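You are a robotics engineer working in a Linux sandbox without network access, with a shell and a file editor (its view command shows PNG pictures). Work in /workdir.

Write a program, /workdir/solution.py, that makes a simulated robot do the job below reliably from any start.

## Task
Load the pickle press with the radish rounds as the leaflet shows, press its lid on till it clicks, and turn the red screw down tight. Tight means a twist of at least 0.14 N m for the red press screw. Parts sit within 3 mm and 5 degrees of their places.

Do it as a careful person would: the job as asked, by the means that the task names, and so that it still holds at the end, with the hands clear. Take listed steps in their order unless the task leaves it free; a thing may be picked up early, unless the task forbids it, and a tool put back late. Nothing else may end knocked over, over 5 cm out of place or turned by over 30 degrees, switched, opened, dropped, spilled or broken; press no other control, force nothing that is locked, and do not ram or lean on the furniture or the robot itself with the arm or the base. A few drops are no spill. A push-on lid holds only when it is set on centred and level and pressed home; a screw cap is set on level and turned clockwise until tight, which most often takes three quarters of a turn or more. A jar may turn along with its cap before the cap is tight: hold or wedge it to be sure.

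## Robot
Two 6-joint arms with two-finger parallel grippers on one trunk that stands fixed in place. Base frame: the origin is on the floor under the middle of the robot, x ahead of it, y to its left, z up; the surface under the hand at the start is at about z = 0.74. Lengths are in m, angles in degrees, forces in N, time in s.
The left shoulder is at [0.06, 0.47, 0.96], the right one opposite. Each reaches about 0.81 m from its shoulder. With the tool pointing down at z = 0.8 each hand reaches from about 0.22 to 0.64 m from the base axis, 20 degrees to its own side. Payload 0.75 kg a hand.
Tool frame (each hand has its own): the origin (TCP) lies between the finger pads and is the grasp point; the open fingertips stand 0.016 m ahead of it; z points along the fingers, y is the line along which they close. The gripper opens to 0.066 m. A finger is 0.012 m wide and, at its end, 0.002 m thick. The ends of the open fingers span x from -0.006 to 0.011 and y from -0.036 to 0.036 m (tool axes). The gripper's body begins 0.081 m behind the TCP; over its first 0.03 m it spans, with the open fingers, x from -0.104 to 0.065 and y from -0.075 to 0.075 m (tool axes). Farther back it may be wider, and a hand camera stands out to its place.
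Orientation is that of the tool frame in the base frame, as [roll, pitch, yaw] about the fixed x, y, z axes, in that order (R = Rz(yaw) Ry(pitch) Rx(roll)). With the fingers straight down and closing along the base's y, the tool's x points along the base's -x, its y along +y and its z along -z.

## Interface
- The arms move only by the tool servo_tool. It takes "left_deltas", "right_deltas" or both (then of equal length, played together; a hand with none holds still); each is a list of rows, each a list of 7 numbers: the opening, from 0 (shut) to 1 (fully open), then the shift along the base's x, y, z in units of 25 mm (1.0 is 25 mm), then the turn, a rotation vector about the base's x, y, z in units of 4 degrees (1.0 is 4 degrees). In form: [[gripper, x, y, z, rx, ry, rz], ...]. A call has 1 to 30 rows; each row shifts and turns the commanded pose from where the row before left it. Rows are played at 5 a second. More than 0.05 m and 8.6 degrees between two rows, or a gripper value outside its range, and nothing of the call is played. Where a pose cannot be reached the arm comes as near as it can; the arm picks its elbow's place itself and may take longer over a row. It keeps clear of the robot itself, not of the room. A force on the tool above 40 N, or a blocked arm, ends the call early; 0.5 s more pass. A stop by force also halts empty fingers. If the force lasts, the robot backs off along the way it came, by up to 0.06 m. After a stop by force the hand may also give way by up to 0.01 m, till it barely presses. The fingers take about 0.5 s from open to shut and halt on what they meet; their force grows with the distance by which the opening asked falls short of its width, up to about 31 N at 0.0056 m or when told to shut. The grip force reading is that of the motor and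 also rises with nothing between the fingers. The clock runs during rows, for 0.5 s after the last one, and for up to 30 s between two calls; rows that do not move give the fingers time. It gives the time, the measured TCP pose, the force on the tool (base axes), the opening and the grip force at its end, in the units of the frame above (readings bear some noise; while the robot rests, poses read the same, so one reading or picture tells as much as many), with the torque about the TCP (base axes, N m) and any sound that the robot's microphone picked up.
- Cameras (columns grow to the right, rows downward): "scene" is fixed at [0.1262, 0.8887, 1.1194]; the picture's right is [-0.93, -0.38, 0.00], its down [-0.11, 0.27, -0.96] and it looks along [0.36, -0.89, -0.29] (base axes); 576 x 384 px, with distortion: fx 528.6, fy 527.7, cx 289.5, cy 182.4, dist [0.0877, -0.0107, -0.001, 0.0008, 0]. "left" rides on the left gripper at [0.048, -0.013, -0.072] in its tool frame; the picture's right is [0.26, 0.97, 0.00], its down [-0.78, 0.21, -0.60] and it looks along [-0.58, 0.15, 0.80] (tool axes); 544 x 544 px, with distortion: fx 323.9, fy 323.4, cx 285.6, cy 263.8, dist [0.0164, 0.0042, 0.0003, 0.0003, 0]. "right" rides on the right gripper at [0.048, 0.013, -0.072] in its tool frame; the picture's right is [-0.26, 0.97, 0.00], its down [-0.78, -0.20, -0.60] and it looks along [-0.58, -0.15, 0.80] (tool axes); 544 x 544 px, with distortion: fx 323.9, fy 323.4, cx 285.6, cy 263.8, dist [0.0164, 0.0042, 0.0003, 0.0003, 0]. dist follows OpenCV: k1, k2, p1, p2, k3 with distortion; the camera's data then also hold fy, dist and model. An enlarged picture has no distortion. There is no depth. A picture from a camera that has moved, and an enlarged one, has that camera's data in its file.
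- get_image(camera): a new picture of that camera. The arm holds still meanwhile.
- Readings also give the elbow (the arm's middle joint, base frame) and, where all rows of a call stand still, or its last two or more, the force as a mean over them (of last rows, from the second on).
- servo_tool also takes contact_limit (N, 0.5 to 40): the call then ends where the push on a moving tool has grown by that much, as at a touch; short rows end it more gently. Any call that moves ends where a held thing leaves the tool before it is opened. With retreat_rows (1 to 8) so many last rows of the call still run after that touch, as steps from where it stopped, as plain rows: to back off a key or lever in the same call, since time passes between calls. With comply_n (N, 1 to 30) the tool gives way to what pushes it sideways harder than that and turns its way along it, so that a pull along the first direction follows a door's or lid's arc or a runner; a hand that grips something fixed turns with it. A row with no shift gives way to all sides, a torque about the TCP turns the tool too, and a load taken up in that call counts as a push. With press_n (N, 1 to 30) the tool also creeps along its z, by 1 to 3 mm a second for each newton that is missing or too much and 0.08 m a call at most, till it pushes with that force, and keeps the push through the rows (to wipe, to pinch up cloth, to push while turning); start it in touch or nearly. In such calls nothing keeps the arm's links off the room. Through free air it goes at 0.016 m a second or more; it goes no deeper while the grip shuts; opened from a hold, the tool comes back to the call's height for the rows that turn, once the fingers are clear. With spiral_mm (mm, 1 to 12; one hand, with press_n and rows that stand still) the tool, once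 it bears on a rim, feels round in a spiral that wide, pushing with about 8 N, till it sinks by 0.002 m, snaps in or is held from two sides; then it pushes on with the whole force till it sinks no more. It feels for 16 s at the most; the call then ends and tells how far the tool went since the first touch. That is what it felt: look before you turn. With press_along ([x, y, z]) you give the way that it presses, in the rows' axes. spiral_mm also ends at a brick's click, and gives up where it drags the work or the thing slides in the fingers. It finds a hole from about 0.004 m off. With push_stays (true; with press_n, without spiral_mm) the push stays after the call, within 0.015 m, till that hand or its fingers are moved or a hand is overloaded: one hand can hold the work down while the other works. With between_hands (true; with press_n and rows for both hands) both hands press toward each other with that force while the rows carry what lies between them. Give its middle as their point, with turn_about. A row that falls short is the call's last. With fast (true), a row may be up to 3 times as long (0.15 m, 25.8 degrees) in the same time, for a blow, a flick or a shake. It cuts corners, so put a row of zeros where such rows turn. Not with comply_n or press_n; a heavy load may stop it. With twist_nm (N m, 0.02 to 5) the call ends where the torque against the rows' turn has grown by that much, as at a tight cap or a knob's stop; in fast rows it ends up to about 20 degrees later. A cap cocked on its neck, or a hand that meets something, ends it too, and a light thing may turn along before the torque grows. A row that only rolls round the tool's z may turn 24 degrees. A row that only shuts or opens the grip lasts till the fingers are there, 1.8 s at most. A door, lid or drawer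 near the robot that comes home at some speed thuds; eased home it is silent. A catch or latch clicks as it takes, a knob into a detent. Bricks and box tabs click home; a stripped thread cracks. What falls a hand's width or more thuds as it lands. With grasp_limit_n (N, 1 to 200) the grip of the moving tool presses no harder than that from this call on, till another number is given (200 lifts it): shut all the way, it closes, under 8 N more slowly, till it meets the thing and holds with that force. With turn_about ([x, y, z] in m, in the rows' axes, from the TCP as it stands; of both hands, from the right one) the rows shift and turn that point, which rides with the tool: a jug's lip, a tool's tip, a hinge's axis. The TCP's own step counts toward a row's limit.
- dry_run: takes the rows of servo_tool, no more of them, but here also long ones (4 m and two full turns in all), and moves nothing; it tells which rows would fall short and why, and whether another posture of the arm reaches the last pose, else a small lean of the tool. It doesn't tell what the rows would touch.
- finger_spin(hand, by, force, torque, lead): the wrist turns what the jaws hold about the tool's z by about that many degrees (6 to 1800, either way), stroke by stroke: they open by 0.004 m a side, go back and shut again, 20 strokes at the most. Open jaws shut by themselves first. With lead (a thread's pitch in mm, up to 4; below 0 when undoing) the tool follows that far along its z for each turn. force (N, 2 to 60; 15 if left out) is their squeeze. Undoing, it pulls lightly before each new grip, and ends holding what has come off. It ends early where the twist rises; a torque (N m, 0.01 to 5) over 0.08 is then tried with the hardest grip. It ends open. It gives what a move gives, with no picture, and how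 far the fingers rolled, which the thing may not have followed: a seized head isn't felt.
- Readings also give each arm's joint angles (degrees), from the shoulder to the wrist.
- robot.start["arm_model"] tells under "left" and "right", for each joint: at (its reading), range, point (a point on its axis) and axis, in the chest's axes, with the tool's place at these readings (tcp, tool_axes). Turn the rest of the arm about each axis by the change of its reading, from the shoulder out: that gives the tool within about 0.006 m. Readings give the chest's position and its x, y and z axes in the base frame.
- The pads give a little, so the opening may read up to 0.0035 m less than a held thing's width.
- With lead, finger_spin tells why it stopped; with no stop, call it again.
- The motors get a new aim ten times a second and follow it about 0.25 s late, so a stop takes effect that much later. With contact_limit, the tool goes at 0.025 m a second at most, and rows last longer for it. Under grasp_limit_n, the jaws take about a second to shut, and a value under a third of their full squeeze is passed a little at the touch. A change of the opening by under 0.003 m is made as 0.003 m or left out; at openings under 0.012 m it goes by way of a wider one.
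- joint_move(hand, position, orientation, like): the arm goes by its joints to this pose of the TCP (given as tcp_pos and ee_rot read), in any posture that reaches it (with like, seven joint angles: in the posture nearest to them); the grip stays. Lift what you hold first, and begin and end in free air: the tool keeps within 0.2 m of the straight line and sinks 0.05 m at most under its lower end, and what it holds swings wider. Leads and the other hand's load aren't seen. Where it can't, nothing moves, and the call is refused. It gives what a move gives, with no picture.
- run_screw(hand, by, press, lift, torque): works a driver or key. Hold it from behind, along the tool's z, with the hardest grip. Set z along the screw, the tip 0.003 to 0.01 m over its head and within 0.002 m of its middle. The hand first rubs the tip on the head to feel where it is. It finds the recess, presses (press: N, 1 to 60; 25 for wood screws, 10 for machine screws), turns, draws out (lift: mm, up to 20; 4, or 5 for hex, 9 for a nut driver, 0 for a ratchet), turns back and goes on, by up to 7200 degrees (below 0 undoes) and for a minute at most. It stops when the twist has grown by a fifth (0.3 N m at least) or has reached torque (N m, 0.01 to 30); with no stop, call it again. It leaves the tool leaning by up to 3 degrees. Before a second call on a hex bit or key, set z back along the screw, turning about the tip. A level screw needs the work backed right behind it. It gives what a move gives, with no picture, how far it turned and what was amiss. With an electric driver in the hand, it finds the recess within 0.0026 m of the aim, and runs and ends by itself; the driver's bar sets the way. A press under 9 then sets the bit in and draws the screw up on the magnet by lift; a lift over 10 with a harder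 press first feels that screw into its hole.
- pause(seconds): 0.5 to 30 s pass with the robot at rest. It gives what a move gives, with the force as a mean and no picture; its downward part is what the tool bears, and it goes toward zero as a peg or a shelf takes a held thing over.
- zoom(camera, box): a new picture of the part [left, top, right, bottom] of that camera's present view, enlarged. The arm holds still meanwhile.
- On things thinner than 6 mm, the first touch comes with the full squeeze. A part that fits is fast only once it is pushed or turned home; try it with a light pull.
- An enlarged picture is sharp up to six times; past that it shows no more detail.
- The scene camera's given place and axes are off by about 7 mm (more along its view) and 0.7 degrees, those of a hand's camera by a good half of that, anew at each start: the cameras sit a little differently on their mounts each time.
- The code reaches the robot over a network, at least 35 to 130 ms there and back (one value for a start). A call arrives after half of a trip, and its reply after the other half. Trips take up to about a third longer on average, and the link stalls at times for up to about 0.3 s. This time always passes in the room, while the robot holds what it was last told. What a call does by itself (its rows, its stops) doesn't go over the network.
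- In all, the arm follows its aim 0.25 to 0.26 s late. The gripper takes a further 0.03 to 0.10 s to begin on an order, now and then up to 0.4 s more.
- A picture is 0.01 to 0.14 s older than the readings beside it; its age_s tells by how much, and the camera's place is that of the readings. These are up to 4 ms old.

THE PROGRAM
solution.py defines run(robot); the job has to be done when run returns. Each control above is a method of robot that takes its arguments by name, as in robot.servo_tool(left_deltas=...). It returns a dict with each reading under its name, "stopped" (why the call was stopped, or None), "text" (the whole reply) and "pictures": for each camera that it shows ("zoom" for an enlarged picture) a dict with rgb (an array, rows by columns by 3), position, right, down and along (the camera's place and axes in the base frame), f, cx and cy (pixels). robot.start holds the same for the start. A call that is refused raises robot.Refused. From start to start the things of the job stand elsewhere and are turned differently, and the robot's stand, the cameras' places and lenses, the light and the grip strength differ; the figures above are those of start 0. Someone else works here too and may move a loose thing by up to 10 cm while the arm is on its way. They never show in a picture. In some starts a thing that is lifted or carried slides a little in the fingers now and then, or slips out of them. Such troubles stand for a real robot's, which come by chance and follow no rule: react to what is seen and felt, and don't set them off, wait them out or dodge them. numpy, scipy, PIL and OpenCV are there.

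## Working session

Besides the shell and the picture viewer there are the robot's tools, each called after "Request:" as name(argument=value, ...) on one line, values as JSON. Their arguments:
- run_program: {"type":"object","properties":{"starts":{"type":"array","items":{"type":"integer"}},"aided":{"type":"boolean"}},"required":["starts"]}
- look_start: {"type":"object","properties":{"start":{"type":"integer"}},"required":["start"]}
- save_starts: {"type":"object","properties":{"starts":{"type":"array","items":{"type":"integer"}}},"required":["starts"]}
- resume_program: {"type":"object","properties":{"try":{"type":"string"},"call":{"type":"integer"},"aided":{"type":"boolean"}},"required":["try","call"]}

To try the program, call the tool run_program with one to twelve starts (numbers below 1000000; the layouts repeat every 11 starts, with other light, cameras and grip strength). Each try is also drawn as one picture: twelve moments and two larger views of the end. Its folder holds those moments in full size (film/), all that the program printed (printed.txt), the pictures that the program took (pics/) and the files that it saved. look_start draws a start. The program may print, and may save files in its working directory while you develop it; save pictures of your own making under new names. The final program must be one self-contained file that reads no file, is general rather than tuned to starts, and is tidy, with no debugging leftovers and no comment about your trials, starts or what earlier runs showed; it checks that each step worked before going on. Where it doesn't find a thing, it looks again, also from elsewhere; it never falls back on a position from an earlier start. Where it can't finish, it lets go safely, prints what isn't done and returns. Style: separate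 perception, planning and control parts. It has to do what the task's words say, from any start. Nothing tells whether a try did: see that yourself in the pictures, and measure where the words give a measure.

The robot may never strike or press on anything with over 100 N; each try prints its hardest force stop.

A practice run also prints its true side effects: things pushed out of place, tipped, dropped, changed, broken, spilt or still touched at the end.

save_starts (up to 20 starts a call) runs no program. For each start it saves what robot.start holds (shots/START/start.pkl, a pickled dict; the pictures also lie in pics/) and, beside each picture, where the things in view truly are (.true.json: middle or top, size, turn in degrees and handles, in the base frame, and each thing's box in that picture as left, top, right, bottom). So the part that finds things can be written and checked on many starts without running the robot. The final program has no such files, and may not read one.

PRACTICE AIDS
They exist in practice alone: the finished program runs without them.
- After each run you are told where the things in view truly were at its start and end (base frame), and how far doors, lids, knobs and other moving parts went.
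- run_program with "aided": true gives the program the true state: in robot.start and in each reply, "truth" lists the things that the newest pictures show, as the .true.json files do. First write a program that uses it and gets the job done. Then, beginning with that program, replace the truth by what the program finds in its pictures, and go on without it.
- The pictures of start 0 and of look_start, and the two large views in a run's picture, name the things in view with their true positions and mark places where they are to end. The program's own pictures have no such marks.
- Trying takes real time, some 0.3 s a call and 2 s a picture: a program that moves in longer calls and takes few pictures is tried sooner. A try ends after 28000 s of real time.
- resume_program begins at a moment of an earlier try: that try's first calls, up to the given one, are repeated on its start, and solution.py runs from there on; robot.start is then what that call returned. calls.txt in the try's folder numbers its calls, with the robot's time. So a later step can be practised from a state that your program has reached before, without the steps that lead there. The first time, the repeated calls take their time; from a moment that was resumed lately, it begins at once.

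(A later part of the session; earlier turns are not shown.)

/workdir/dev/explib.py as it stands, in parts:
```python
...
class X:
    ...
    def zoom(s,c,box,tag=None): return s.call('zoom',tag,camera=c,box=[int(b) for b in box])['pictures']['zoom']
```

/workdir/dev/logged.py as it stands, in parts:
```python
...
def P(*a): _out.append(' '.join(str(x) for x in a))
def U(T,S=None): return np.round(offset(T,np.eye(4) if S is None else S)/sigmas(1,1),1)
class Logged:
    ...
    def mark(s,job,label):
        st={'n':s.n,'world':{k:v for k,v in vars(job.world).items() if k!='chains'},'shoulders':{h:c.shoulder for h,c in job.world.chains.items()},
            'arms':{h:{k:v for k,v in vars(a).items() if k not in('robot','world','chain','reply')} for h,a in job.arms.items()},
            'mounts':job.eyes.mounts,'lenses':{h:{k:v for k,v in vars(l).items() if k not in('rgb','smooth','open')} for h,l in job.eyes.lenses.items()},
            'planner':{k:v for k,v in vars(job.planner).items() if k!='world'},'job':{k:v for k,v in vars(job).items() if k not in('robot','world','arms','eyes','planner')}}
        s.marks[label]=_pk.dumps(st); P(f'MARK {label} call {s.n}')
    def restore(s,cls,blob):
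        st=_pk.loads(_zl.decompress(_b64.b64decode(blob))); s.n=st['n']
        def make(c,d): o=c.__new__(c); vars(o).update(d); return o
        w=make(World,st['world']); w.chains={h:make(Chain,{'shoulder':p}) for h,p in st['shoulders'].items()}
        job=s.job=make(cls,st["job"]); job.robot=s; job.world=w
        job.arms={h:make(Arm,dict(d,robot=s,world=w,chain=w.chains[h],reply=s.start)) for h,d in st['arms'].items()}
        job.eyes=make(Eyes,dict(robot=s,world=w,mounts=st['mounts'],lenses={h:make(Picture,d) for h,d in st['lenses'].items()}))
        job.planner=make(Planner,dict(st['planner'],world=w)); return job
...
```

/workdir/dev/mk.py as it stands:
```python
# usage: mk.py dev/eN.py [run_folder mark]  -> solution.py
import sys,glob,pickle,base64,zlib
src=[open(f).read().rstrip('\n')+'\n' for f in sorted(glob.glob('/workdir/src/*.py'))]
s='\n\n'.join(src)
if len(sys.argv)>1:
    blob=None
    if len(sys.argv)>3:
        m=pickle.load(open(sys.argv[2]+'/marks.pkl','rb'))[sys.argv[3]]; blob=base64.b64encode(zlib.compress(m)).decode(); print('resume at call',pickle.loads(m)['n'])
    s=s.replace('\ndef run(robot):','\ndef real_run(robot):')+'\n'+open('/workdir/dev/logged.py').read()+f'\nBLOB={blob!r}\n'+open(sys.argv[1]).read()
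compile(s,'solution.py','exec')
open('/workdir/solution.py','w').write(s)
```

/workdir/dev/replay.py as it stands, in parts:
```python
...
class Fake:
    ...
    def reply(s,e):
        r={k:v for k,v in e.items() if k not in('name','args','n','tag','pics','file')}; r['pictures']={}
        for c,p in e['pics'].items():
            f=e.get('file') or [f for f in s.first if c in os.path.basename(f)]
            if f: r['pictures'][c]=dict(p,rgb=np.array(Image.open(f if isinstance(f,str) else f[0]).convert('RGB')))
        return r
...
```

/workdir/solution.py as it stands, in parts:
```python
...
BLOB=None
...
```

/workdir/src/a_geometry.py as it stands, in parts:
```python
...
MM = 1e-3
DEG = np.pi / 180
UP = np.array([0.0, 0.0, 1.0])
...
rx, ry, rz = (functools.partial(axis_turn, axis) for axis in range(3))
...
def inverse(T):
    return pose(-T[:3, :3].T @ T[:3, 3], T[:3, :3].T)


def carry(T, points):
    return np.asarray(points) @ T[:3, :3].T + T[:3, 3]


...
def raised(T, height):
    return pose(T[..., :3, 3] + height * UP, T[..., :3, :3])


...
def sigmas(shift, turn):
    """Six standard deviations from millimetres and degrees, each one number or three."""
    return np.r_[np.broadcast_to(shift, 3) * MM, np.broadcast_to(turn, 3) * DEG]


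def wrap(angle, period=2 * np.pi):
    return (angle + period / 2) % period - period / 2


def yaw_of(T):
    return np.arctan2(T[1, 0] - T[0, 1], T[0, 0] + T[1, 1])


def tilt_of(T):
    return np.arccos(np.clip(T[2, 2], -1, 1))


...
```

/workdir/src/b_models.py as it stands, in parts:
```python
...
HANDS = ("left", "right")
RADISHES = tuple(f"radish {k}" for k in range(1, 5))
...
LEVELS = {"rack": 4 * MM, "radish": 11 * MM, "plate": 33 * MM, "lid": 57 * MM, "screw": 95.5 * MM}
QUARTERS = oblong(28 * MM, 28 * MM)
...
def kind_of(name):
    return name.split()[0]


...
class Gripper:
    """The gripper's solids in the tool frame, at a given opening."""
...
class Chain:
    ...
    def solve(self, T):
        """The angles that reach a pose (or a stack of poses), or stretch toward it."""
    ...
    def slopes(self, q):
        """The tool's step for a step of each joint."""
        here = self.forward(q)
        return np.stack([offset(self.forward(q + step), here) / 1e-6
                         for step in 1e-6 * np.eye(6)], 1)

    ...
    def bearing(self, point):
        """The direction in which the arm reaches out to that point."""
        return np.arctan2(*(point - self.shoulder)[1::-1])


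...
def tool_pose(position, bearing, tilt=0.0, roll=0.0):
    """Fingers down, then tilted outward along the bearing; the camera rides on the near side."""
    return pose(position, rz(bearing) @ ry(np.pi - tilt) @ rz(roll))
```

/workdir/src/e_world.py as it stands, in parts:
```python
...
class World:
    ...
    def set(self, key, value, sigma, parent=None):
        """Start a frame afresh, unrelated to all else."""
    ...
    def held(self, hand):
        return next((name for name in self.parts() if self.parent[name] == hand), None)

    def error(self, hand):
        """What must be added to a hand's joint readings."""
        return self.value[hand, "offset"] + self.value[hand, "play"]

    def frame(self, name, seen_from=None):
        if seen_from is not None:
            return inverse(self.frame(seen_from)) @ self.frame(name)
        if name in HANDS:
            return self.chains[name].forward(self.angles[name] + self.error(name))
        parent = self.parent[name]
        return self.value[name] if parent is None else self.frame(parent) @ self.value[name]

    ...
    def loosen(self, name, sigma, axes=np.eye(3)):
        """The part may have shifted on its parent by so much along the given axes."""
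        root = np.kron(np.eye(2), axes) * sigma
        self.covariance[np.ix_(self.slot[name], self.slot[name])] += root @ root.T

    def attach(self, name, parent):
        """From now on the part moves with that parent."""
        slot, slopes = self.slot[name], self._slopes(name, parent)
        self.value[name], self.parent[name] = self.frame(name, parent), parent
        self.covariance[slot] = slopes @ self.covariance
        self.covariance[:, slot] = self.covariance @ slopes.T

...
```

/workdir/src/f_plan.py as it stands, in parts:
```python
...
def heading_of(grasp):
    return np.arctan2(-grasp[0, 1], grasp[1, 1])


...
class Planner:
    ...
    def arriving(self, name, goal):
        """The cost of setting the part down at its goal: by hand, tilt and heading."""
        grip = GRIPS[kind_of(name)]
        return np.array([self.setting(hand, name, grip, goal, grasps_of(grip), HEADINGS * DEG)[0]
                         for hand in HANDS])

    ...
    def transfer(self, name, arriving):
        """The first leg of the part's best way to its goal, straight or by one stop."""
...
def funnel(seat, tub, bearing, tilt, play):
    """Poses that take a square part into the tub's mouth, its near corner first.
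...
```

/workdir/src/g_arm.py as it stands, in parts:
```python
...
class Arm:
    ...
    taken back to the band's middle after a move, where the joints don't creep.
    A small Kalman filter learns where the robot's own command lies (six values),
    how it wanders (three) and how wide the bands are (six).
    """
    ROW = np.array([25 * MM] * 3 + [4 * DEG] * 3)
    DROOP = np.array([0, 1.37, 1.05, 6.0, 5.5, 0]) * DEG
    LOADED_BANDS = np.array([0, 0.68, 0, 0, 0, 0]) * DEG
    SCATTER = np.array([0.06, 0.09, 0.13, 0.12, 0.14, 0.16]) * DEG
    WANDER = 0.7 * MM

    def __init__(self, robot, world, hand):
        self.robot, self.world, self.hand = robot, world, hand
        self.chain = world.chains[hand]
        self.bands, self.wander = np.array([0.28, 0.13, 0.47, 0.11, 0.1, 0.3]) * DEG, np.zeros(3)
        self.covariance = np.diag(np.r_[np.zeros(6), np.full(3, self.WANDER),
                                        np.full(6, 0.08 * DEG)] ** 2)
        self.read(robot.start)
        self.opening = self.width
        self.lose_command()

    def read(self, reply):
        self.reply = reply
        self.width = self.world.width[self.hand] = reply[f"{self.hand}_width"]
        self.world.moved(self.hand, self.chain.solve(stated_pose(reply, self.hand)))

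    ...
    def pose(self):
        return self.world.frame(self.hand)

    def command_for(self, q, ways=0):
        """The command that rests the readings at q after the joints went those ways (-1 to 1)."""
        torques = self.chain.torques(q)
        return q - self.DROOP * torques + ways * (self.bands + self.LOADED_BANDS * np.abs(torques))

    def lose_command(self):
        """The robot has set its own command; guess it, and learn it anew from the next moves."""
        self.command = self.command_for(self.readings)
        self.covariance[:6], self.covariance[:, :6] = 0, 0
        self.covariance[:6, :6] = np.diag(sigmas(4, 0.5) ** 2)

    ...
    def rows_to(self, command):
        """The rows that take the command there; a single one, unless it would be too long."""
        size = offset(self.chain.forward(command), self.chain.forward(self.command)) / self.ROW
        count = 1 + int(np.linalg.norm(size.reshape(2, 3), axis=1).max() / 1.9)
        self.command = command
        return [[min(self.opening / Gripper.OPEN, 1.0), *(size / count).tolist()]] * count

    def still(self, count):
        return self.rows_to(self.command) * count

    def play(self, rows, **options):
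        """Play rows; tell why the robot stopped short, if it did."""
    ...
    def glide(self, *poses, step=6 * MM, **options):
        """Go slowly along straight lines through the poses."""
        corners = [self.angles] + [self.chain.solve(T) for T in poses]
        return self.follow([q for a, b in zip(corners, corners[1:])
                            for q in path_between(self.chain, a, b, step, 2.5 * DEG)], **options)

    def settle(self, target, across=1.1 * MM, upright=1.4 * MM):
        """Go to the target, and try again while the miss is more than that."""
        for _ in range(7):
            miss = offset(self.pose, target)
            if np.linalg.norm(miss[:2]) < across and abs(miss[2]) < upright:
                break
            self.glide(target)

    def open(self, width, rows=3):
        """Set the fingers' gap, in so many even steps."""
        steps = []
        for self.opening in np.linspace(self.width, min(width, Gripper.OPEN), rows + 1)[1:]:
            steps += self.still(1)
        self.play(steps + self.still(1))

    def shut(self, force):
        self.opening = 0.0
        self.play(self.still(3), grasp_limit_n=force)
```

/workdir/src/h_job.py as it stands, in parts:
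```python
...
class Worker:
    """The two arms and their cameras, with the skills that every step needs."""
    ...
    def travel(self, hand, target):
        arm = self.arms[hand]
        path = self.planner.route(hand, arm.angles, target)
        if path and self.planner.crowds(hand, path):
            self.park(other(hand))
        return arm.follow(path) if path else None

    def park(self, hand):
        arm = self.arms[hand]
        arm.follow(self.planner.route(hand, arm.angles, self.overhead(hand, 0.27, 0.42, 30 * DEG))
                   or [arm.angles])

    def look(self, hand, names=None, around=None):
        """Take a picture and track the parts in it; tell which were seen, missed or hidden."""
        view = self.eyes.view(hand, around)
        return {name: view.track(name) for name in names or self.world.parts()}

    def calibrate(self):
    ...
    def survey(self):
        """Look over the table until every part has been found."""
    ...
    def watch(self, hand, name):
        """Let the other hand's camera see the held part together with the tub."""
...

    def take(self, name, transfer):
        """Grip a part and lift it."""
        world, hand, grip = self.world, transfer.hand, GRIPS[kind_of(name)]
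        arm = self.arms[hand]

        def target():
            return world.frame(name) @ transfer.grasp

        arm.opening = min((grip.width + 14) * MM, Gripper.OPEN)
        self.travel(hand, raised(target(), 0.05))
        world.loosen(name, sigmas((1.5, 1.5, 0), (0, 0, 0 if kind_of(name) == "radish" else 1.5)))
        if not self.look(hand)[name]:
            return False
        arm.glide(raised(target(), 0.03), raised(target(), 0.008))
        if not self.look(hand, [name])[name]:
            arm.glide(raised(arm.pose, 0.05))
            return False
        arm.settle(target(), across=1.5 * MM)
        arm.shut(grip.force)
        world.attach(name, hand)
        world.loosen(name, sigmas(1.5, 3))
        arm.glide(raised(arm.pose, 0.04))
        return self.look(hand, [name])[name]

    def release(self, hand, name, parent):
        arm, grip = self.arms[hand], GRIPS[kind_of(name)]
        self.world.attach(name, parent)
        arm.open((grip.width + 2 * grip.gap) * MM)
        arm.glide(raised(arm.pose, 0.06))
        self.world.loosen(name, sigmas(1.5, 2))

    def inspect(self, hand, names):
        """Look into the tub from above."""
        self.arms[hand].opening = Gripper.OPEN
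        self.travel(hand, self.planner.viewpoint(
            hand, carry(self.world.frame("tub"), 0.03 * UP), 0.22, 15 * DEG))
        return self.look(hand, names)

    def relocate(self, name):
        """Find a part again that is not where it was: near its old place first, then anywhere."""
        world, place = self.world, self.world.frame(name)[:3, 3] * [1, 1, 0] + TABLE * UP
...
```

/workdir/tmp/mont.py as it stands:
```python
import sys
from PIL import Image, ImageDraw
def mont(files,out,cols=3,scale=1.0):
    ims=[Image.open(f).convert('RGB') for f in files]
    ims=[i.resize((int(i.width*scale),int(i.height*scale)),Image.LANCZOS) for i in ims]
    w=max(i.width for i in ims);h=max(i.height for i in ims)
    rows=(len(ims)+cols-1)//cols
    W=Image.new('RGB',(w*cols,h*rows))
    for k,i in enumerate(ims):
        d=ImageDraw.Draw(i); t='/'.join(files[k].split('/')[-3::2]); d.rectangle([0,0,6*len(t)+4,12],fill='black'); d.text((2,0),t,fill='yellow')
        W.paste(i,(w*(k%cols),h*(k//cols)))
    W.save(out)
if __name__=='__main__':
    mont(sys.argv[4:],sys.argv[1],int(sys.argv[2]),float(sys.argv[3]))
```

View /workdir/start0/pics/000_scene.png

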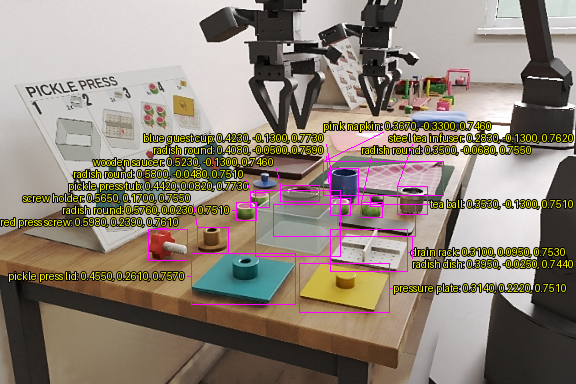

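```bash
cd /workdir && python3 - <<'E'
import re
p='src/h_job.py'; s=open(p).read()
a=s.index('    def take(self'); b=s.index('    def inspect(self')
s=s[:a]+'''    def take(self, name, transfer):
        """Grip a part and lift it."""
        world, hand, grip = self.world, transfer.hand, transfer.grip
        arm = self.arms[hand]

        def target():
            return world.frame(name) @ transfer.grasp

        arm.opening = min((grip.width + 14) * MM, Gripper.OPEN)
        self.travel(hand, raised(target(), 0.05))
        world.loosen(name, sigmas((1.5, 1.5, 0), (0, 0, 0 if kind_of(name) == "radish" else 1.5)))
        if not self.look(hand)[name]:
            return False
        arm.glide(raised(target(), 0.03), raised(target(), 0.008))
        if not self.look(hand, [name])[name]:
            arm.glide(raised(arm.pose, 0.05))
            return False
        arm.settle(target(), across=1.5 * MM)
        arm.shut(grip.force)
        if kind_of(name) in ("rack", "plate", "lid") and world.parent[name] is None:
            self.planner.vacant.append(world.frame(name)[:2, 3])
        world.attach(name, hand)
        world.loosen(name, sigmas(1.5, 3))
        arm.glide(raised(arm.pose, 0.04))
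        return self.look(hand, [name])[name]

    def release(self, hand, name, grip, parent):
        arm = self.arms[hand]
        self.world.attach(name, parent)
        arm.open((grip.width + 2 * grip.gap) * MM)
        arm.glide(raised(arm.pose, 0.06))
        self.world.loosen(name, sigmas(1.5, 2))

    def put_down(self, name, transfer):
        """Set the held part down at a stop on its way."""
        world, hand = self.world, transfer.hand
        seat = self.planner.seat(hand, name, transfer.grip, transfer.stop)
        tool = seat @ world.frame(hand, name)
        self.travel(hand, raised(tool, 0.025))
        self.arms[hand].glide(raised(tool, 0.008), raised(tool, -0.001), free=False)
        self.release(hand, name, transfer.grip, None)
        self.look(hand, [name])

'''+s[b:]
open(p,'w').write(s)
E
cat > dev/e12.py <<'E'
def goal_of(job,name):
    w=job.world; turn=yaw_of(w.frame(name,'tub'))
    return pose(LEVELS[kind_of(name)]*UP,rz(turn-wrap(turn,np.pi/2)))
def fetch(job,name,rel):
    w=job.world
    for k in range(5):
        t=job.planner.transfer(name,job.planner.arriving(name,w.frame('tub')@rel)); hand=t.hand; arm=job.arms[hand]
        P('plan',name,'%.1f'%t.cost,hand,t.grip.kind,round(heading_of(t.grasp)/DEG),round(np.arccos(-t.grasp[2,2])/DEG),t.stop is not None)
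        ok=job.take(name,t); P('took',ok,arm.width,arm.reply[hand+'_grip_force'],U(w.frame(hand,name),t.grasp))
        if not w.held(hand): job.relocate(name); continue
        if t.stop is None: return t
        job.put_down(name,t)
def square(job,name,tilt,play,sink=1.5):
    w=job.world; R=job.robot; rel=goal_of(job,name)
    t=fetch(job,name,rel); hand=t.hand; arm=job.arms[hand]
    seat=job.planner.seat(hand,name,t.grip,w.frame('tub')@rel); rel=inverse(w.frame('tub'))@seat
    def way():
        tub=w.frame('tub'); g=w.frame(hand,name)
        return [T@g for T in funnel(tub@rel,tub,arm.chain.bearing(tub[:3,3]),tilt*DEG,play*MM)+[raised(tub@rel,-sink*MM)]]
    job.travel(hand,raised(way()[0],0.025))
    w.loosen(name,sigmas(.7,1)); job.look(hand,[name,'tub']); job.watch(hand,name)
    arm.glide(way()[0]); job.watch(hand,name); job.look(hand,[name,'tub']); P('miss0',U(arm.pose,way()[0]))
    R.mark(job,name+' hover')
    for k in range(1,6):
        arm.glide(way()[k],free=k==1,step=3*MM); P('k',k,'miss',U(arm.pose,way()[k]),arm.reply[hand+'_force'])
        w.loosen(name,sigmas(.5,1)); w.loosen('tub',sigmas((.7,.7,0),(0,0,.5))); job.look(hand,[name]); job.watch(hand,name); P('  rel',U(w.frame(name,'tub'),rel))
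    R.mark(job,name+' down')
    job.release(hand,name,t.grip,'tub'); job.inspect(hand,['tub',name]); P('final',U(w.frame(name,'tub'),rel))
    R.mark(job,name+' done')
def radish(job,name,q):
    w=job.world; R=job.robot; rel=pose([*q,LEVELS['radish']]); high=raised(rel,.005)
    t=fetch(job,name,high); hand=t.hand; arm=job.arms[hand]
    s=inverse(w.frame('tub'))@job.planner.seat(hand,name,t.grip,w.frame('tub')@high); P('lean',tilt_of(s)/DEG)
    def tool(h): return raised(w.frame('tub')@s@w.frame(hand,name),h)
    job.travel(hand,tool(.07)); w.loosen(name,sigmas(.7,1)); job.look(hand); P('miss',U(arm.pose,tool(.07)))
    arm.glide(tool(.05),tool(.022)); job.look(hand); P('miss',U(arm.pose,tool(.022)))
    R.mark(job,name+' hover')
    arm.glide(tool(.012),tool(0),step=3*MM); w.loosen(name,sigmas(.7,2)); job.look(hand); arm.settle(tool(0)); P('miss',U(arm.pose,tool(0)),'rel',U(w.frame(name,'tub'),s))
    w.attach(name,'tub'); arm.open((39.3+3.4)*MM); P('opened',arm.width)
    arm.glide(raised(arm.pose,.06)); w.set(name,rel,sigmas((2.5,2.5,.5),(1,1,.1)),'tub'); job.look(hand); P('lifted',U(w.frame(name,'tub'),rel),'tub',U(w.frame('tub')))
    R.mark(job,name+' done')
def radishes(job):
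    w=job.world; R=job.robot
    todo=list(RADISHES); qs=list(QUARTERS)
    while todo:
        arr=[job.planner.arriving(todo[0],w.frame('tub')@pose([*q,LEVELS['radish']+.005])) for q in qs]
        M=np.minimum([[job.planner.transfer(n,a).cost for a in arr] for n in todo],30); P(M)
        p=min(itertools.permutations(range(len(todo))),key=lambda p:M[range(len(p)),p].sum()); i=int(np.argmax(M[range(len(p)),p]))
        radish(job,todo.pop(i),qs.pop(p[i]))
    job.inspect('left',None); P([(n,U(w.frame(n,'tub'))) for n in RADISHES]); R.mark(job,'loaded')
E
cat > dev/e13.py <<'E'
def experiment(R):
    job=Worker(R); w=job.world
    job.calibrate(); job.survey(); R.mark(job,'surveyed')
    square(job,'rack',8,1.3)
    radishes(job)
    for h in HANDS: job.park(h)
E
cat dev/e12.py dev/e13.py > tmp/e.py; python3 dev/mk.py tmp/e.py
```

```text
(no output)
```

Request:
run_program(starts=[0])

```text
start 0: the program ran to its end; ended at 335 s after 159 calls; force stops 0; side effects: none; picture: runs/018_start0/film.png
truly, at the start (base frame, m): pickle press tub middle [0.442, 0.082, 0.773], turned -90.0 degrees; drain rack middle [0.31, 0.095, 0.753], turned -88.0 degrees; pressure plate middle [0.314, 0.222, 0.751], turned -88.0 degrees; radish round middle [0.35, -0.068, 0.755], turned -105.0 degrees; radish round middle [0.576, 0.023, 0.751], turned 79.0 degrees; radish round middle [0.408, -0.05, 0.759], turned -90.0 degrees; radish round middle [0.58, -0.048, 0.751], turned 79.0 degrees; pickle press lid middle [0.455, 0.261, 0.757], turned -86.0 degrees; red press screw middle [0.598, 0.239, 0.761], turned 84.0 degrees; steel tea infuser middle [0.283, -0.13, 0.762], turned -90.0 degrees; tea ball middle [0.353, -0.13, 0.751], turned -90.0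 degrees; radish dish middle [0.395, -0.025, 0.744], turned -90.0 degrees; blue guest cup middle [0.423, -0.13, 0.773], turned -90.0 degrees; wooden saucer middle [0.523, -0.13, 0.746], turned -90.0 degrees; screw holder middle [0.565, 0.17, 0.755], turned -90.0 degrees; pink napkin middle [0.367, -0.33, 0.746], its own corners [[0.253, -0.239, 0.744], [0.266, -0.483, 0.753], [0.369, -0.256, 0.745], [0.502, -0.224, 0.744]], 66% lying open
truly, at the end (base frame, m): pickle press tub middle [0.439, 0.081, 0.773], turned -90.0 degrees; drain rack middle [0.44, 0.08, 0.756], turned -90.0 degrees; pressure plate middle [0.314, 0.222, 0.751], turned -88.0 degrees; radish round middle [0.467, 0.052, 0.761], turned -35.0 degrees; radish round middle [0.468, 0.107, 0.761], turned 152.0 degrees; radish round middle [0.412, 0.108, 0.761], turned -12.0 degrees; radish round middle [0.409, 0.055, 0.761], turned 73.0 degrees; pickle press lid middle [0.455, 0.261, 0.757], turned -86.0 degrees; red press screw middle [0.598, 0.239, 0.761], turned 84.0 degrees; pink napkin middle [0.367, -0.33, 0.746], its own corners [[0.253, -0.239, 0.744], [0.266, -0.483, 0.753], [0.369, -0.256, 0.745], [0.502, -0.224, 0.744]], 66% lying open; steel tea infuser middle [0.283, -0.13, 0.762], turned -90.0 degrees; tea ball middle [0.353, -0.13, 0.751], turned -90.0 degrees; blue guest cup middle [0.423, -0.13, 0.773], turned -90.0 degrees
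```

```bash
cd /workdir && grep -v "sees" runs/018_start0/out.txt | cut -c1-200; grep "False" runs/018_start0/out.txt | grep sees
```

```text
MARK surveyed call 17
plan rack 0.0 left rack 180 0 False
took True 0.003 30.8 [-1.4  0.  -0.6  0.  -0.  -0.2]
miss0 [ 1.6 -2.1 -1.9 -0.   0.1  0. ]
MARK rack hover call 33
k 1 miss [ 0.1 -1.  -1.2 -0.   0.   0.1] [5.8, -4.8, -1.8]
  rel [ 3.5 -3.8 62.2 -5.7 -5.6  0.1]
k 2 miss [-1.2  0.   0.5 -0.3 -0.1  0.1] [-0.7, 1.1, -1.7]
  rel [-0.9  0.3 63.7 -6.  -5.7 -0.1]
k 3 miss [-0.5 -0.4 -0.2 -0.   0.2 -0.1] [2.2, -1.3, -1.4]
  rel [-0.1  0.4 55.4 -2.9 -2.9  0. ]
k 4 miss [-1.2  0.3 -0.3  0.1  0.1 -0. ] [-2.0, 2.0, -1.9]
  rel [-0.8  0.2 47.6  0.2  0.3  0.1]
k 5 miss [-0.4 -0.5  2.2 -0.1 -0.   0.1] [7.0, -7.5, 0.6]
  rel [ 1.2 -0.6  0.3  0.  -0.1  0.2]
MARK rack down call 48
final [ 0.8 -0.9 -0.1 -0.2 -0.5  0.2]
MARK rack done call 53
[[2.61 2.65 2.71 2.65]
 [3.67 6.74 4.53 6.05]
 [5.95 5.81 5.79 5.8 ]
 [2.45 4.15 3.55 2.73]]
plan radish 3 5.8 right radish 40 25 True
took True 0.0383 3.9 [ 0.4  0.2  1.1  0.4 -0.6  2.1]
plan radish 3 2.2 left radish 0 0 False
took True 0.038 6.3 [-1.   0.1 -0.7  0.2 -0.2 -0.2]
lean 18.999999999999602
miss [-1.9 -1.1 -1.6  0.2  0.2  0.1]
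miss [-0.1 -0.2  0.   0.1 -0.2  0.3]
MARK radish 3 hover call 82
miss [-0.7 -0.5  0.5  0.1  0.   0. ] rel [-0.7 -0.5  0.5  0.1  0.   0. ]
opened 0.0439
lifted [-1.5  1.1 -0.1 -0.4 -0.3 -0. ] tub [443.4  85.6 740.1  -0.   -0.    0.4]
MARK radish 3 done call 91
[[2.6  3.69 2.63]
 [4.81 7.76 7.21]
 [2.42 5.57 2.72]]
plan radish 2 4.8 left radish -60 30 False
took True 0.0383 5.1 [ 1.3 -1.8 -1.  -0.5 -0.5  1.5]
lean 15.999999999999694
miss [-2.1 -4.2  0.7 -0.6  0.7 -1.7]
miss [-0.6 -0.9  1.1  0.1  0.1 -0.1]
MARK radish 2 hover call 103
miss [-0.4 -0.4  0.2 -0.2  0.6 -2.1] rel [-0.4 -0.5  0.2 -0.2  0.6 -2.1]
opened 0.0422
lifted [ 0.1 -1.9 -0.2 -0.  -0.3 -0. ] tub [442.6  85.8 740.1   0.   -0.    0.5]
MARK radish 2 done call 108
[[3.67 3.51]
 [5.55 3.93]]
plan radish 4 3.9 left radish -80 25 False
took True 0.0383 3.6 [ 0.6 -1.3  2.8 -1.2 -0.3 -2.2]
lean 12.999999999999487
miss [ 0.2 -2.3 -0.2 -0.6 -0.4 -1.7]
miss [-0.3  0.7 -0.5  0.2  0.2  0.2]
MARK radish 4 hover call 126
miss [-1.  -1.8  1.4 -0.  -0.1 -0.3] rel [-1.  -1.8  1.4 -0.  -0.1 -0.3]
opened 0.0413
lifted [-0.7 -0.9 -0.1 -0.   0.1 -0. ] tub [442.6  85.8 740.1   0.   -0.    0.5]
MARK radish 4 done call 138
[[3.31]]
plan radish 1 3.3 left radish -70 15 False
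took True 0.0386 3.8 [ 0.6 -0.4 -0.1 -1.2  0.1  0.8]
lean 15.999999999999647
miss [-0.8  0.3  1.   0.3  0.2 -0.8]
miss [-0.5 -0.2  1.3  0.  -0.   0.2]
MARK radish 1 hover call 150
miss [-0.3  0.6 -0.5 -0.1  0.3  0. ] rel [-0.5  0.6 -0.5 -0.1  0.3  0. ]
opened 0.0416
lifted [ 0.6 -1.1 -0.2 -0.1 -0.3  0. ] tub [442.6  85.9 740.1   0.   -0.1   0.5]
MARK radish 1 done call 155
[('radish 1', array([-27.1,  27.1,  10.6,  -0. ,  -0.5,   0. ])), ('radish 2', array([28.4, 26.2, 10.5, -0.2, -0. ,  0. ])), ('radish 3', array([-29.6, -27.1,  10.4,  -0.7,   0.3,   0. ])), ('radish 4
MARK loaded call 157
    [101] left sees rack: False 28/63 s=1 [-0.   0.1 -0.5 -0.  -0.   0.1]
    [105] left sees tub: False 2/34 s=1 [-0.5  0.7 -0.1 -0.  -0.  -0.2]
    [108] left sees rack: False 16/27 s=1 [ 0.  -0.1 -0.2  0.  -0.1  0.1]
    [126] left sees tub: False 28/43 s=2 [ 0.4  0.6  0.5 -0.1 -0.1  0.1]
    [128] left sees tub: False 16/38 s=0 [-0.  0. -0.  0.  0. -0.]
    [128] left sees rack: False 8/27 s=1 [-0.1  0.4 -0.2  0.  -0.1 -0. ]
    [138] left sees rack: False 2/21 s=1 [-0.2 -0.1 -0.2 -0.  -0.   0. ]
    [150] left sees rack: False 3/33 s=5 [ 0.2  0.2 -0.4 -0.  -0.2  0.1]
    [152] left sees tub: False 50/96 s=4 [-0.3  0.2 -0.7 -0.  -0.1 -0. ]
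    [152] left sees radish 3: False 27/41 s=5 [0.4 0.2 0.2 0.2 0.1 0.2]
    [155] left sees rack: False 3/48 s=2 [-0.2  0.  -0.3  0.   0.  -0.1]
```

View /workdir/runs/018_start0/film.png

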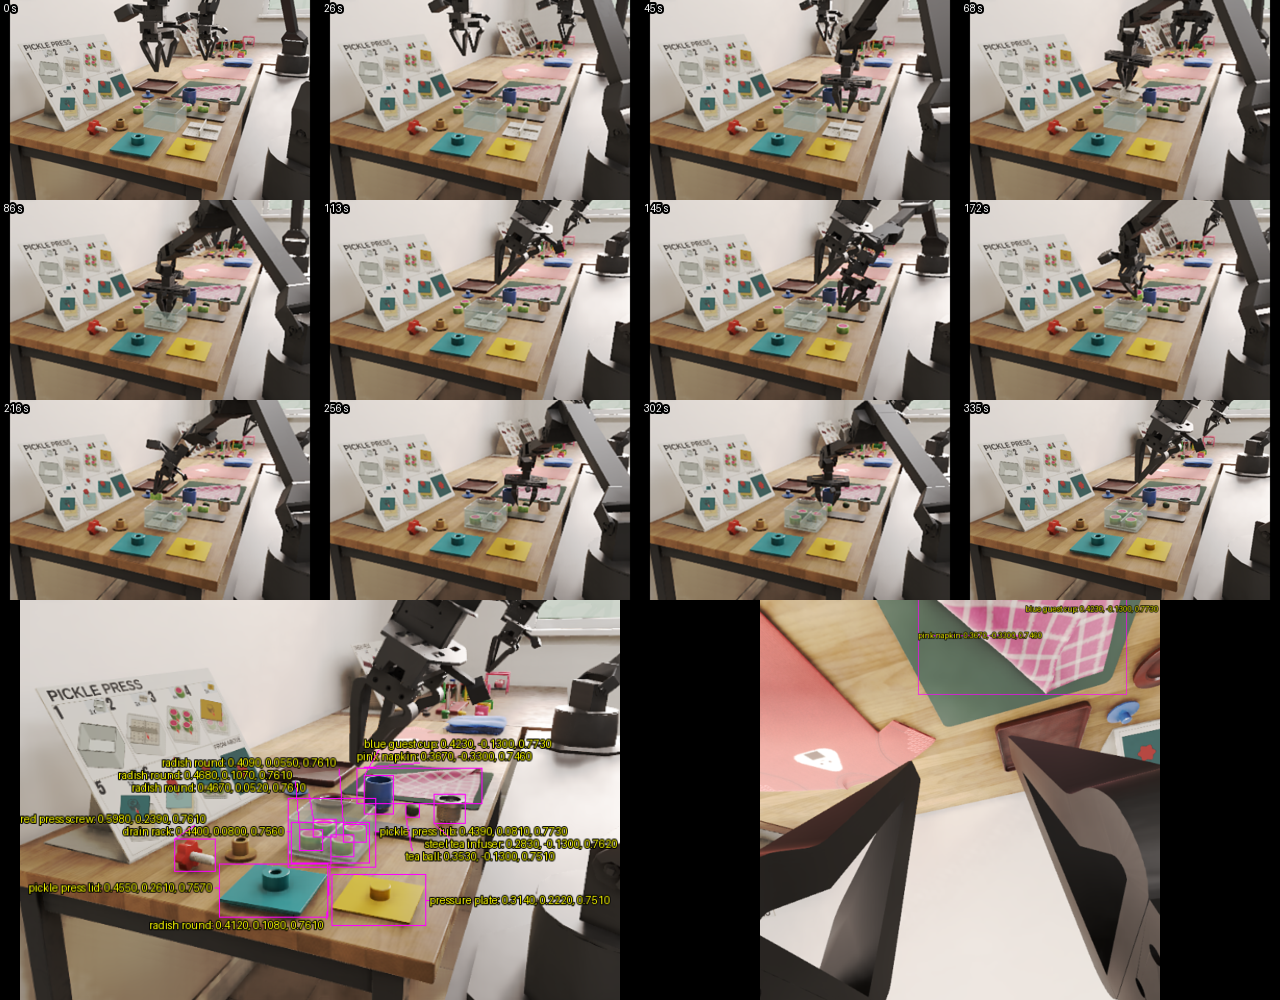

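```bash
cd /workdir
cat > dev/e14.py <<'E'
def experiment(R):
    job=R.restore(Worker,BLOB); w=job.world
    square(job,'plate',8,1.3)
    square(job,'lid',4,1.3,1.0)
E
cat dev/e12.py dev/e14.py > tmp/e.py; python3 dev/mk.py tmp/e.py runs/018_start0 loaded
```

```text
resume at call 157
```

Request:
resume_program(try="018_start0", call=157)

```text
start 0: the program ran to its end; ended at 433 s after 70 calls; force stops 0; side effects: none; picture: runs/019_start0/film.png
truly, at the start (base frame, m): pickle press tub middle [0.442, 0.082, 0.773], turned -90.0 degrees; drain rack middle [0.31, 0.095, 0.753], turned -88.0 degrees; pressure plate middle [0.314, 0.222, 0.751], turned -88.0 degrees; radish round middle [0.35, -0.068, 0.755], turned -105.0 degrees; radish round middle [0.576, 0.023, 0.751], turned 79.0 degrees; radish round middle [0.408, -0.05, 0.759], turned -90.0 degrees; radish round middle [0.58, -0.048, 0.751], turned 79.0 degrees; pickle press lid middle [0.455, 0.261, 0.757], turned -86.0 degrees; red press screw middle [0.598, 0.239, 0.761], turned 84.0 degrees; steel tea infuser middle [0.283, -0.13, 0.762], turned -90.0 degrees; tea ball middle [0.353, -0.13, 0.751], turned -90.0 degrees; radish dish middle [0.395, -0.025, 0.744], turned -90.0 degrees; blue guest cup middle [0.423, -0.13, 0.773], turned -90.0 degrees; wooden saucer middle [0.523, -0.13, 0.746], turned -90.0 degrees; screw holder middle [0.565, 0.17, 0.755], turned -90.0 degrees; pink napkin middle [0.367, -0.33, 0.746], its own corners [[0.253, -0.239, 0.744], [0.266, -0.483, 0.753], [0.369, -0.256, 0.745], [0.502, -0.224, 0.744]], 66% lying open
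truly, at the end (base frame, m): pickle press tub middle [0.439, 0.081, 0.773], turned -90.0 degrees; drain rack middle [0.44, 0.08, 0.756], turned -90.0 degrees; pressure plate middle [0.44, 0.08, 0.783], turned -90.0 degrees; radish round middle [0.467, 0.052, 0.761], turned -34.0 degrees; radish round middle [0.467, 0.107, 0.761], turned 152.0 degrees; radish round middle [0.412, 0.108, 0.761], turned -11.0 degrees; radish round middle [0.409, 0.054, 0.761], turned 73.0 degrees; pickle press lid middle [0.439, 0.081, 0.817], turned 180.0 degrees; red press screw middle [0.598, 0.239, 0.761], turned 84.0 degrees; radish dish middle [0.395, -0.025, 0.744], turned -90.0 degrees; screw holder middle [0.565, 0.17, 0.755], turned -90.0 degrees; blue guest cup middle [0.423, -0.13, 0.773], turned -90.0 degrees; tea ball middle [0.353, -0.13, 0.751], turned -90.0 degrees; steel tea infuser middle [0.283, -0.13, 0.762], turned -90.0 degrees; wooden saucer middle [0.523, -0.13, 0.746], turned -90.0 degrees; pink napkin middle [0.367, -0.33, 0.746], its own corners [[0.253, -0.239, 0.744], [0.266, -0.483, 0.753], [0.369, -0.256, 0.745], [0.502, -0.224, 0.744]], 66% lying open
```

```bash
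cd /workdir && grep -v "sees.*True" runs/019_start0/out.txt | cut -c1-200
```

```text
plan plate 0.0 left plate -50 0 False
took True 0.0267 24.2 [ 0.8 -0.6 -0.1  0.1  0.2 -0.2]
miss0 [ 0.6 -2.7  0.5 -0.2  0.2 -0. ]
MARK plate hover call 172
k 1 miss [-0.3 -0.6 -1.  -0.1 -0.1 -0.3] [2.0, -2.0, -1.0]
  rel [ 2.8 -3.2 33.3 -5.7 -5.8 -0.3]
k 2 miss [ 0.1 -0.5  0.7  0.1 -0.1 -0. ] [1.1, -1.0, -2.4]
  rel [-1.   1.2 34.8 -5.4 -5.7 -0. ]
k 3 miss [-0.8 -1.1  0.4 -0.1  0.1 -0.1] [-4.4, 4.4, -1.1]
  rel [-0.8 -0.3 26.9 -2.8 -2.3  0.3]
k 4 miss [-0.1  0.2 -1.2  0.1  0.2  0.1] [1.3, -1.1, -2.4]
  rel [ 0.2  0.6 17.5 -0.   0.  -0.1]
k 5 miss [ 0.4  0.   0.2  0.   0.1 -0.1] [-3.1, 3.4, -1.8]
  rel [ 1.4 -0.2 -1.4 -0.1  0.  -0.2]
MARK plate down call 187
final [ 1.1 -0.4 -2.2  0.2 -0.2 -0.1]
MARK plate done call 192
plan lid 0.0 left lid 0 0 False
took True 0.037 31.2 [ 0.2  0.3 -0.6  0.2 -0.  -0.1]
miss0 [-0.1 -1.2 -0.7  0.1  0.  -0.2]
MARK lid hover call 207
k 1 miss [-1.2 -0.5 -1.8  0.  -0.2 -0.3] [7.9, -7.8, -1.1]
  rel [ 2.1 -3.3  9.  -2.8 -2.9 -0.2]
k 2 miss [-0.9 -0.5  0.1  0.2 -0.  -0.3] [-4.4, 4.9, -2.6]
  rel [-1.  -0.2 10.7 -2.6 -2.8 -0.2]
k 3 miss [-0.9 -0.3  1.8 -0.   0.  -0.1] [-8.6, 8.5, -0.9]
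  rel [-0.8  0.1  7.8 -1.4 -1.4 -0.1]
k 4 miss [-0.2 -1.2  2.3  0.   0.1 -0.1] [-0.4, 0.0, 1.2]
  rel [ 0.  -0.8  4.4  0.   0.1 -0.1]
k 5 miss [-0.3 -0.6  6.  -0.  -0.1 -0.1] [-10.7, 11.3, -0.4]
  rel [ 0.1 -0.6  5.   0.3 -0.1 -0.2]
MARK lid down call 222
final [ 0.2 -0.6  3.5  0.3 -0.4 -0.2]
MARK lid done call 227
```

```bash
cd /workdir && cat > dev/e15.py <<'E'
def experiment(R):
    job=R.restore(Worker,BLOB); w=job.world; hand='left'; arm=job.arms[hand]
    lid=w.frame('lid'); top=carry(lid,11.9*MM*UP)
    T=tool_pose(top,arm.chain.bearing(top)); T=T@pose(-Gripper.TIP)
    arm.opening=.05
    job.travel(hand,raised(T,.035)); job.look(hand,['tub','lid']); arm.glide(raised(T,.004)); arm.settle(raised(T,.003))
    for f in (8,15,22,30):
        s=arm.play(arm.still(10),press_n=f); r=arm.reply
        P('press',f,s,U(arm.pose,T),r[hand+'_force'],r['text'][:300].replace('\n',' | ') if f==8 else '',[ (k,v) for k,v in r.items() if 'sound' in k or 'hear' in k])
        arm.lose_command()
    arm.glide(raised(T,.04)); w.loosen('lid',sigmas((1,1,3),1)); job.inspect(hand,['tub','lid']); job.watch(hand,'lid'); P('lid',U(w.frame('lid','tub')))
    R.mark(job,'pressed')
E
cat dev/e12.py dev/e15.py > tmp/e.py; python3 dev/mk.py tmp/e.py runs/019_start0 'lid done'
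```

```text
resume at call 227
```

Request:
resume_program(try="019_start0", call=227)

```text
start 0: the program ran to its end; ended at 459 s after 12 calls; force stops 0; side effects: none; picture: runs/020_start0/film.png
truly, at the start (base frame, m): pickle press tub middle [0.442, 0.082, 0.773], turned -90.0 degrees; drain rack middle [0.31, 0.095, 0.753], turned -88.0 degrees; pressure plate middle [0.314, 0.222, 0.751], turned -88.0 degrees; radish round middle [0.35, -0.068, 0.755], turned -105.0 degrees; radish round middle [0.576, 0.023, 0.751], turned 79.0 degrees; radish round middle [0.408, -0.05, 0.759], turned -90.0 degrees; radish round middle [0.58, -0.048, 0.751], turned 79.0 degrees; pickle press lid middle [0.455, 0.261, 0.757], turned -86.0 degrees; red press screw middle [0.598, 0.239, 0.761], turned 84.0 degrees; steel tea infuser middle [0.283, -0.13, 0.762], turned -90.0 degrees; tea ball middle [0.353, -0.13, 0.751], turned -90.0 degrees; radish dish middle [0.395, -0.025, 0.744], turned -90.0 degrees; blue guest cup middle [0.423, -0.13, 0.773], turned -90.0 degrees; wooden saucer middle [0.523, -0.13, 0.746], turned -90.0 degrees; screw holder middle [0.565, 0.17, 0.755], turned -90.0 degrees; pink napkin middle [0.367, -0.33, 0.746], its own corners [[0.253, -0.239, 0.744], [0.266, -0.483, 0.753], [0.369, -0.256, 0.745], [0.502, -0.224, 0.744]], 66% lying open
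truly, at the end (base frame, m): pickle press tub middle [0.435, 0.085, 0.773], turned -87.0 degrees; drain rack middle [0.436, 0.084, 0.756], turned -87.0 degrees; pressure plate middle [0.436, 0.084, 0.783], turned -87.0 degrees; radish round middle [0.464, 0.057, 0.761], turned -31.0 degrees; radish round middle [0.462, 0.112, 0.761], turned 155.0 degrees; radish round middle [0.406, 0.11, 0.761], turned -9.0 degrees; radish round middle [0.407, 0.056, 0.761], turned 76.0 degrees; pickle press lid middle [0.435, 0.085, 0.816], turned -177.0 degrees; red press screw middle [0.598, 0.239, 0.761], turned 84.0 degrees; radish dish middle [0.395, -0.025, 0.744], turned -90.0 degrees; screw holder middle [0.565, 0.17, 0.755], turned -90.0 degrees; blue guest cup middle [0.423, -0.13, 0.773], turned -90.0 degrees; tea ball middle [0.353, -0.13, 0.751], turned -90.0 degrees; steel tea infuser middle [0.283, -0.13, 0.762], turned -90.0 degrees; wooden saucer middle [0.523, -0.13, 0.746], turned -90.0 degrees; blue cup lid middle [0.62, -0.16, 0.755], turned -90.0 degrees
```

```bash
cd /workdir && cat runs/020_start0/out.txt | cut -c1-700
```

```text
    [229] left sees lid: True 120/120 s=1 [ 0.4 -0.1 -0.1  0.  -0.1 -0.1]
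press 8 None [ 4.6 -4.4  0.3 -0.9 -1.2 -0.1] [2.4, -2.3, 12.1] time: 440.6 | left_tcp_pos: [0.4455, 0.0729, 0.8271] | left_ee_rot: [-179.1, 1.8, 133.6] | left_force: [2.4, -2.3, 12.1] | left_mean force: [2.6, -2.34, 6.7] | left_wrist_torque: [0.29, 0.0, 0.04] | left_width: 0.0502 | left_grip_force: 0.1 | left_joint angles: [45.5, 47.6, 0.0, 60.2, 0.9, 70.5, -1.2] | left_elbow: [ []
press 15 None [ 5.7 -5.3  0.1 -1.2 -1.5 -0.1] [0.6, 0.5, 16.3]  []
  [233] servo_tool {'heard': 'snap'}
press 22 None [ 7.5 -6.8 -0.6 -1.6 -2.1 -0.2] [-4.9, 3.9, 23.2]  [('heard', 'snap')]
press 30 None [10.3 -9.4 -0.6 -2.3 -2.9 -0.2] [-8.1, 7.9, 32.7]  []
    [237] left sees lid: True 132/132 s=24 [ 1.4 -5.5 -0.   0.3  1.  -2.9]
    [239] right sees tub: False 106/107 s=87 [ 6.   0.5  0.9  0.   1.9 -1.8]
    [239] right sees lid: True 88/92 s=5 [ 3.   1.  -0.3 -0.   0.4  0.2]
lid [ -2.7   2.7  59.6   0.3  -0.2 -87.3]
MARK pressed call 239
```

```bash
cd /workdir && ls runs/020_start0/pics runs/019_start0/pics | tail -32 | tr '\n' ' '; python3 tmp/mont.py tmp/m.png 2 1.0 $(ls runs/019_start0/pics/*zoom*.png | tail -1) $(ls runs/020_start0/pics/*zoom*.png | tail -1)
```

```text
246_left.json 246_left.png 247_zoom.json 247_zoom.png 249_left.json 249_left.png 250_zoom.json 250_zoom.png 252_left.json 252_left.png 253_zoom.json 253_zoom.png 255_left.json 255_left.png 256_zoom.json 256_zoom.png 258_left.json 258_left.png 259_zoom.json 259_zoom.png 265_left.json 265_left.png  runs/020_start0/pics: 267_left.json 267_left.png 269_left.json 269_left.png 277_left.json 277_left.png 280_zoom.json 280_zoom.png 
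```

View /workdir/tmp/m.png

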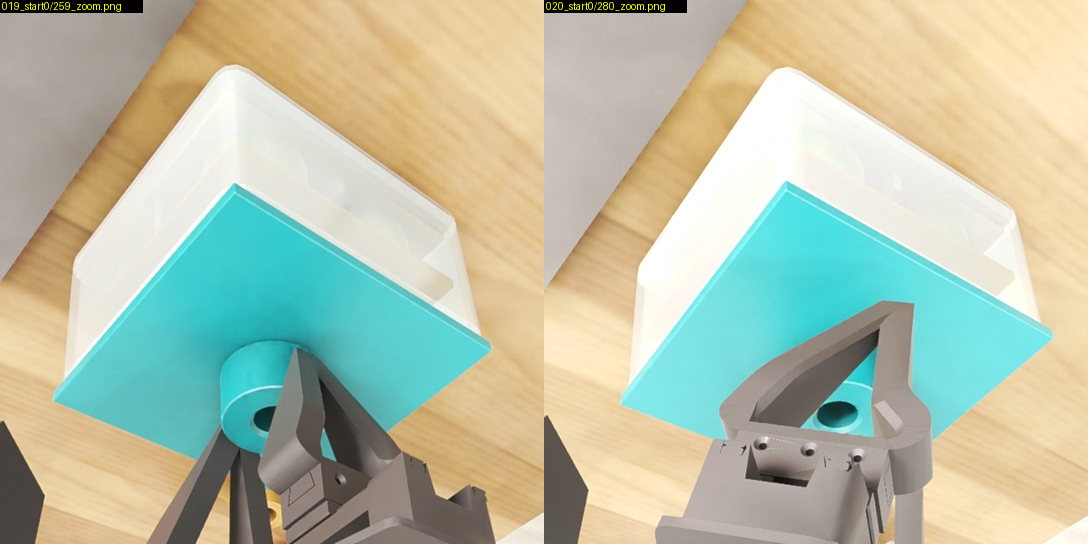

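```bash
cd /workdir && python3 - <<'E'
p='src/g_arm.py'; s=open(p).read()
s=s.replace('''    WANDER = 0.7 * MM
''','''    WANDER = 0.7 * MM
    LINK_WEIGHT = 9.0
''')
s=s.replace('''        self.opening = self.width
        self.lose_command()
''','''        self.opening, self.push = self.width, 0.0
        self.lose_command()
''')
s=s.replace('''        torques = self.chain.torques(q)
        return q''','''        torques = self.chain.torques(q)
        if self.push:
            torques = torques + self.push / self.LINK_WEIGHT * self.chain.slopes(q)[2]
        return q''')
s=s.replace('''    def open(self, width''','''    def bear_down(self, target, force):
        """Push straight down with that force on what the tool touches at the target."""
        q, rows = self.chain.solve(target) - self.world.error(self.hand), []
        steps = 2 + int(abs(force - self.push) / 4)
        for self.push in np.linspace(self.push, force, steps)[1:]:
            rows += self.rows_to(self.command_for(q))
        return self.play(rows + self.still(3))

    def open(self, width''')
open(p,'w').write(s)
E
cat > dev/e15.py <<'E'
def experiment(R):
    job=R.restore(Worker,BLOB); w=job.world; hand='left'; arm=job.arms[hand]; arm.push=0; job.arms['right'].push=0
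    lid=w.frame('lid'); top=carry(lid,11.9*MM*UP)
    T=tool_pose(top,arm.chain.bearing(top)); T=T@pose(-Gripper.TIP)
    arm.opening=.05
    job.travel(hand,raised(T,.035)); job.look(hand,['tub','lid']); arm.glide(raised(T,.004)); arm.settle(raised(T,.003))
    R.zoom(camera='scene',box=[245,165,350,260])
    for f in (4,10,15,20,25,30,35,20,0):
        s=arm.bear_down(T,f); r=arm.reply
        P('press',f,s,U(arm.pose,T),r[hand+'_force'],r.get(hand+'_mean force'),r[hand+'_joint angles'])
    R.zoom(camera='scene',box=[245,165,350,260])
    arm.glide(raised(T,.04)); w.loosen('lid',sigmas((1,1,3),1)); w.loosen('tub',sigmas((2,2,0),(0,0,2))); job.inspect(hand,['tub','lid']); job.watch(hand,'lid'); P('lid',U(w.frame('lid','tub')))
    R.mark(job,'pressed')
E
cat dev/e12.py dev/e15.py > tmp/e.py; python3 dev/mk.py tmp/e.py runs/019_start0 'lid done'
```

```text
resume at call 227
```

Request:
resume_program(try="019_start0", call=227)

```text
start 0: the program ran to its end; ended at 464 s after 19 calls; force stops 0; side effects: none; picture: runs/021_start0/film.png
truly, at the start (base frame, m): pickle press tub middle [0.442, 0.082, 0.773], turned -90.0 degrees; drain rack middle [0.31, 0.095, 0.753], turned -88.0 degrees; pressure plate middle [0.314, 0.222, 0.751], turned -88.0 degrees; radish round middle [0.35, -0.068, 0.755], turned -105.0 degrees; radish round middle [0.576, 0.023, 0.751], turned 79.0 degrees; radish round middle [0.408, -0.05, 0.759], turned -90.0 degrees; radish round middle [0.58, -0.048, 0.751], turned 79.0 degrees; pickle press lid middle [0.455, 0.261, 0.757], turned -86.0 degrees; red press screw middle [0.598, 0.239, 0.761], turned 84.0 degrees; steel tea infuser middle [0.283, -0.13, 0.762], turned -90.0 degrees; tea ball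 middle [0.353, -0.13, 0.751], turned -90.0 degrees; radish dish middle [0.395, -0.025, 0.744], turned -90.0 degrees; blue guest cup middle [0.423, -0.13, 0.773], turned -90.0 degrees; wooden saucer middle [0.523, -0.13, 0.746], turned -90.0 degrees; screw holder middle [0.565, 0.17, 0.755], turned -90.0 degrees; pink napkin middle [0.367, -0.33, 0.746], its own corners [[0.253, -0.239, 0.744], [0.266, -0.483, 0.753], [0.369, -0.256, 0.745], [0.502, -0.224, 0.744]], 66% lying open
truly, at the end (base frame, m): pickle press tub middle [0.439, 0.081, 0.773], turned -90.0 degrees; drain rack middle [0.439, 0.08, 0.756], turned -90.0 degrees; pressure plate middle [0.439, 0.081, 0.783], turned -90.0 degrees; radish round middle [0.466, 0.052, 0.761], turned -34.0 degrees; radish round middle [0.467, 0.107, 0.761], turned 152.0 degrees; radish round middle [0.411, 0.108, 0.761], turned -11.0 degrees; radish round middle [0.409, 0.054, 0.761], turned 73.0 degrees; pickle press lid middle [0.439, 0.081, 0.816], turned -180.0 degrees; red press screw middle [0.598, 0.239, 0.761], turned 84.0 degrees; radish dish middle [0.395, -0.025, 0.744], turned -90.0 degrees; screw holder middle [0.565, 0.17, 0.755], turned -90.0 degrees; blue guest cup middle [0.423, -0.13, 0.773], turned -90.0 degrees; tea ball middle [0.353, -0.13, 0.751], turned -90.0 degrees; steel tea infuser middle [0.283, -0.13, 0.762], turned -90.0 degrees; wooden saucer middle [0.523, -0.13, 0.746], turned -90.0 degrees; blue cup lid middle [0.62, -0.16, 0.755], turned -90.0 degrees
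```

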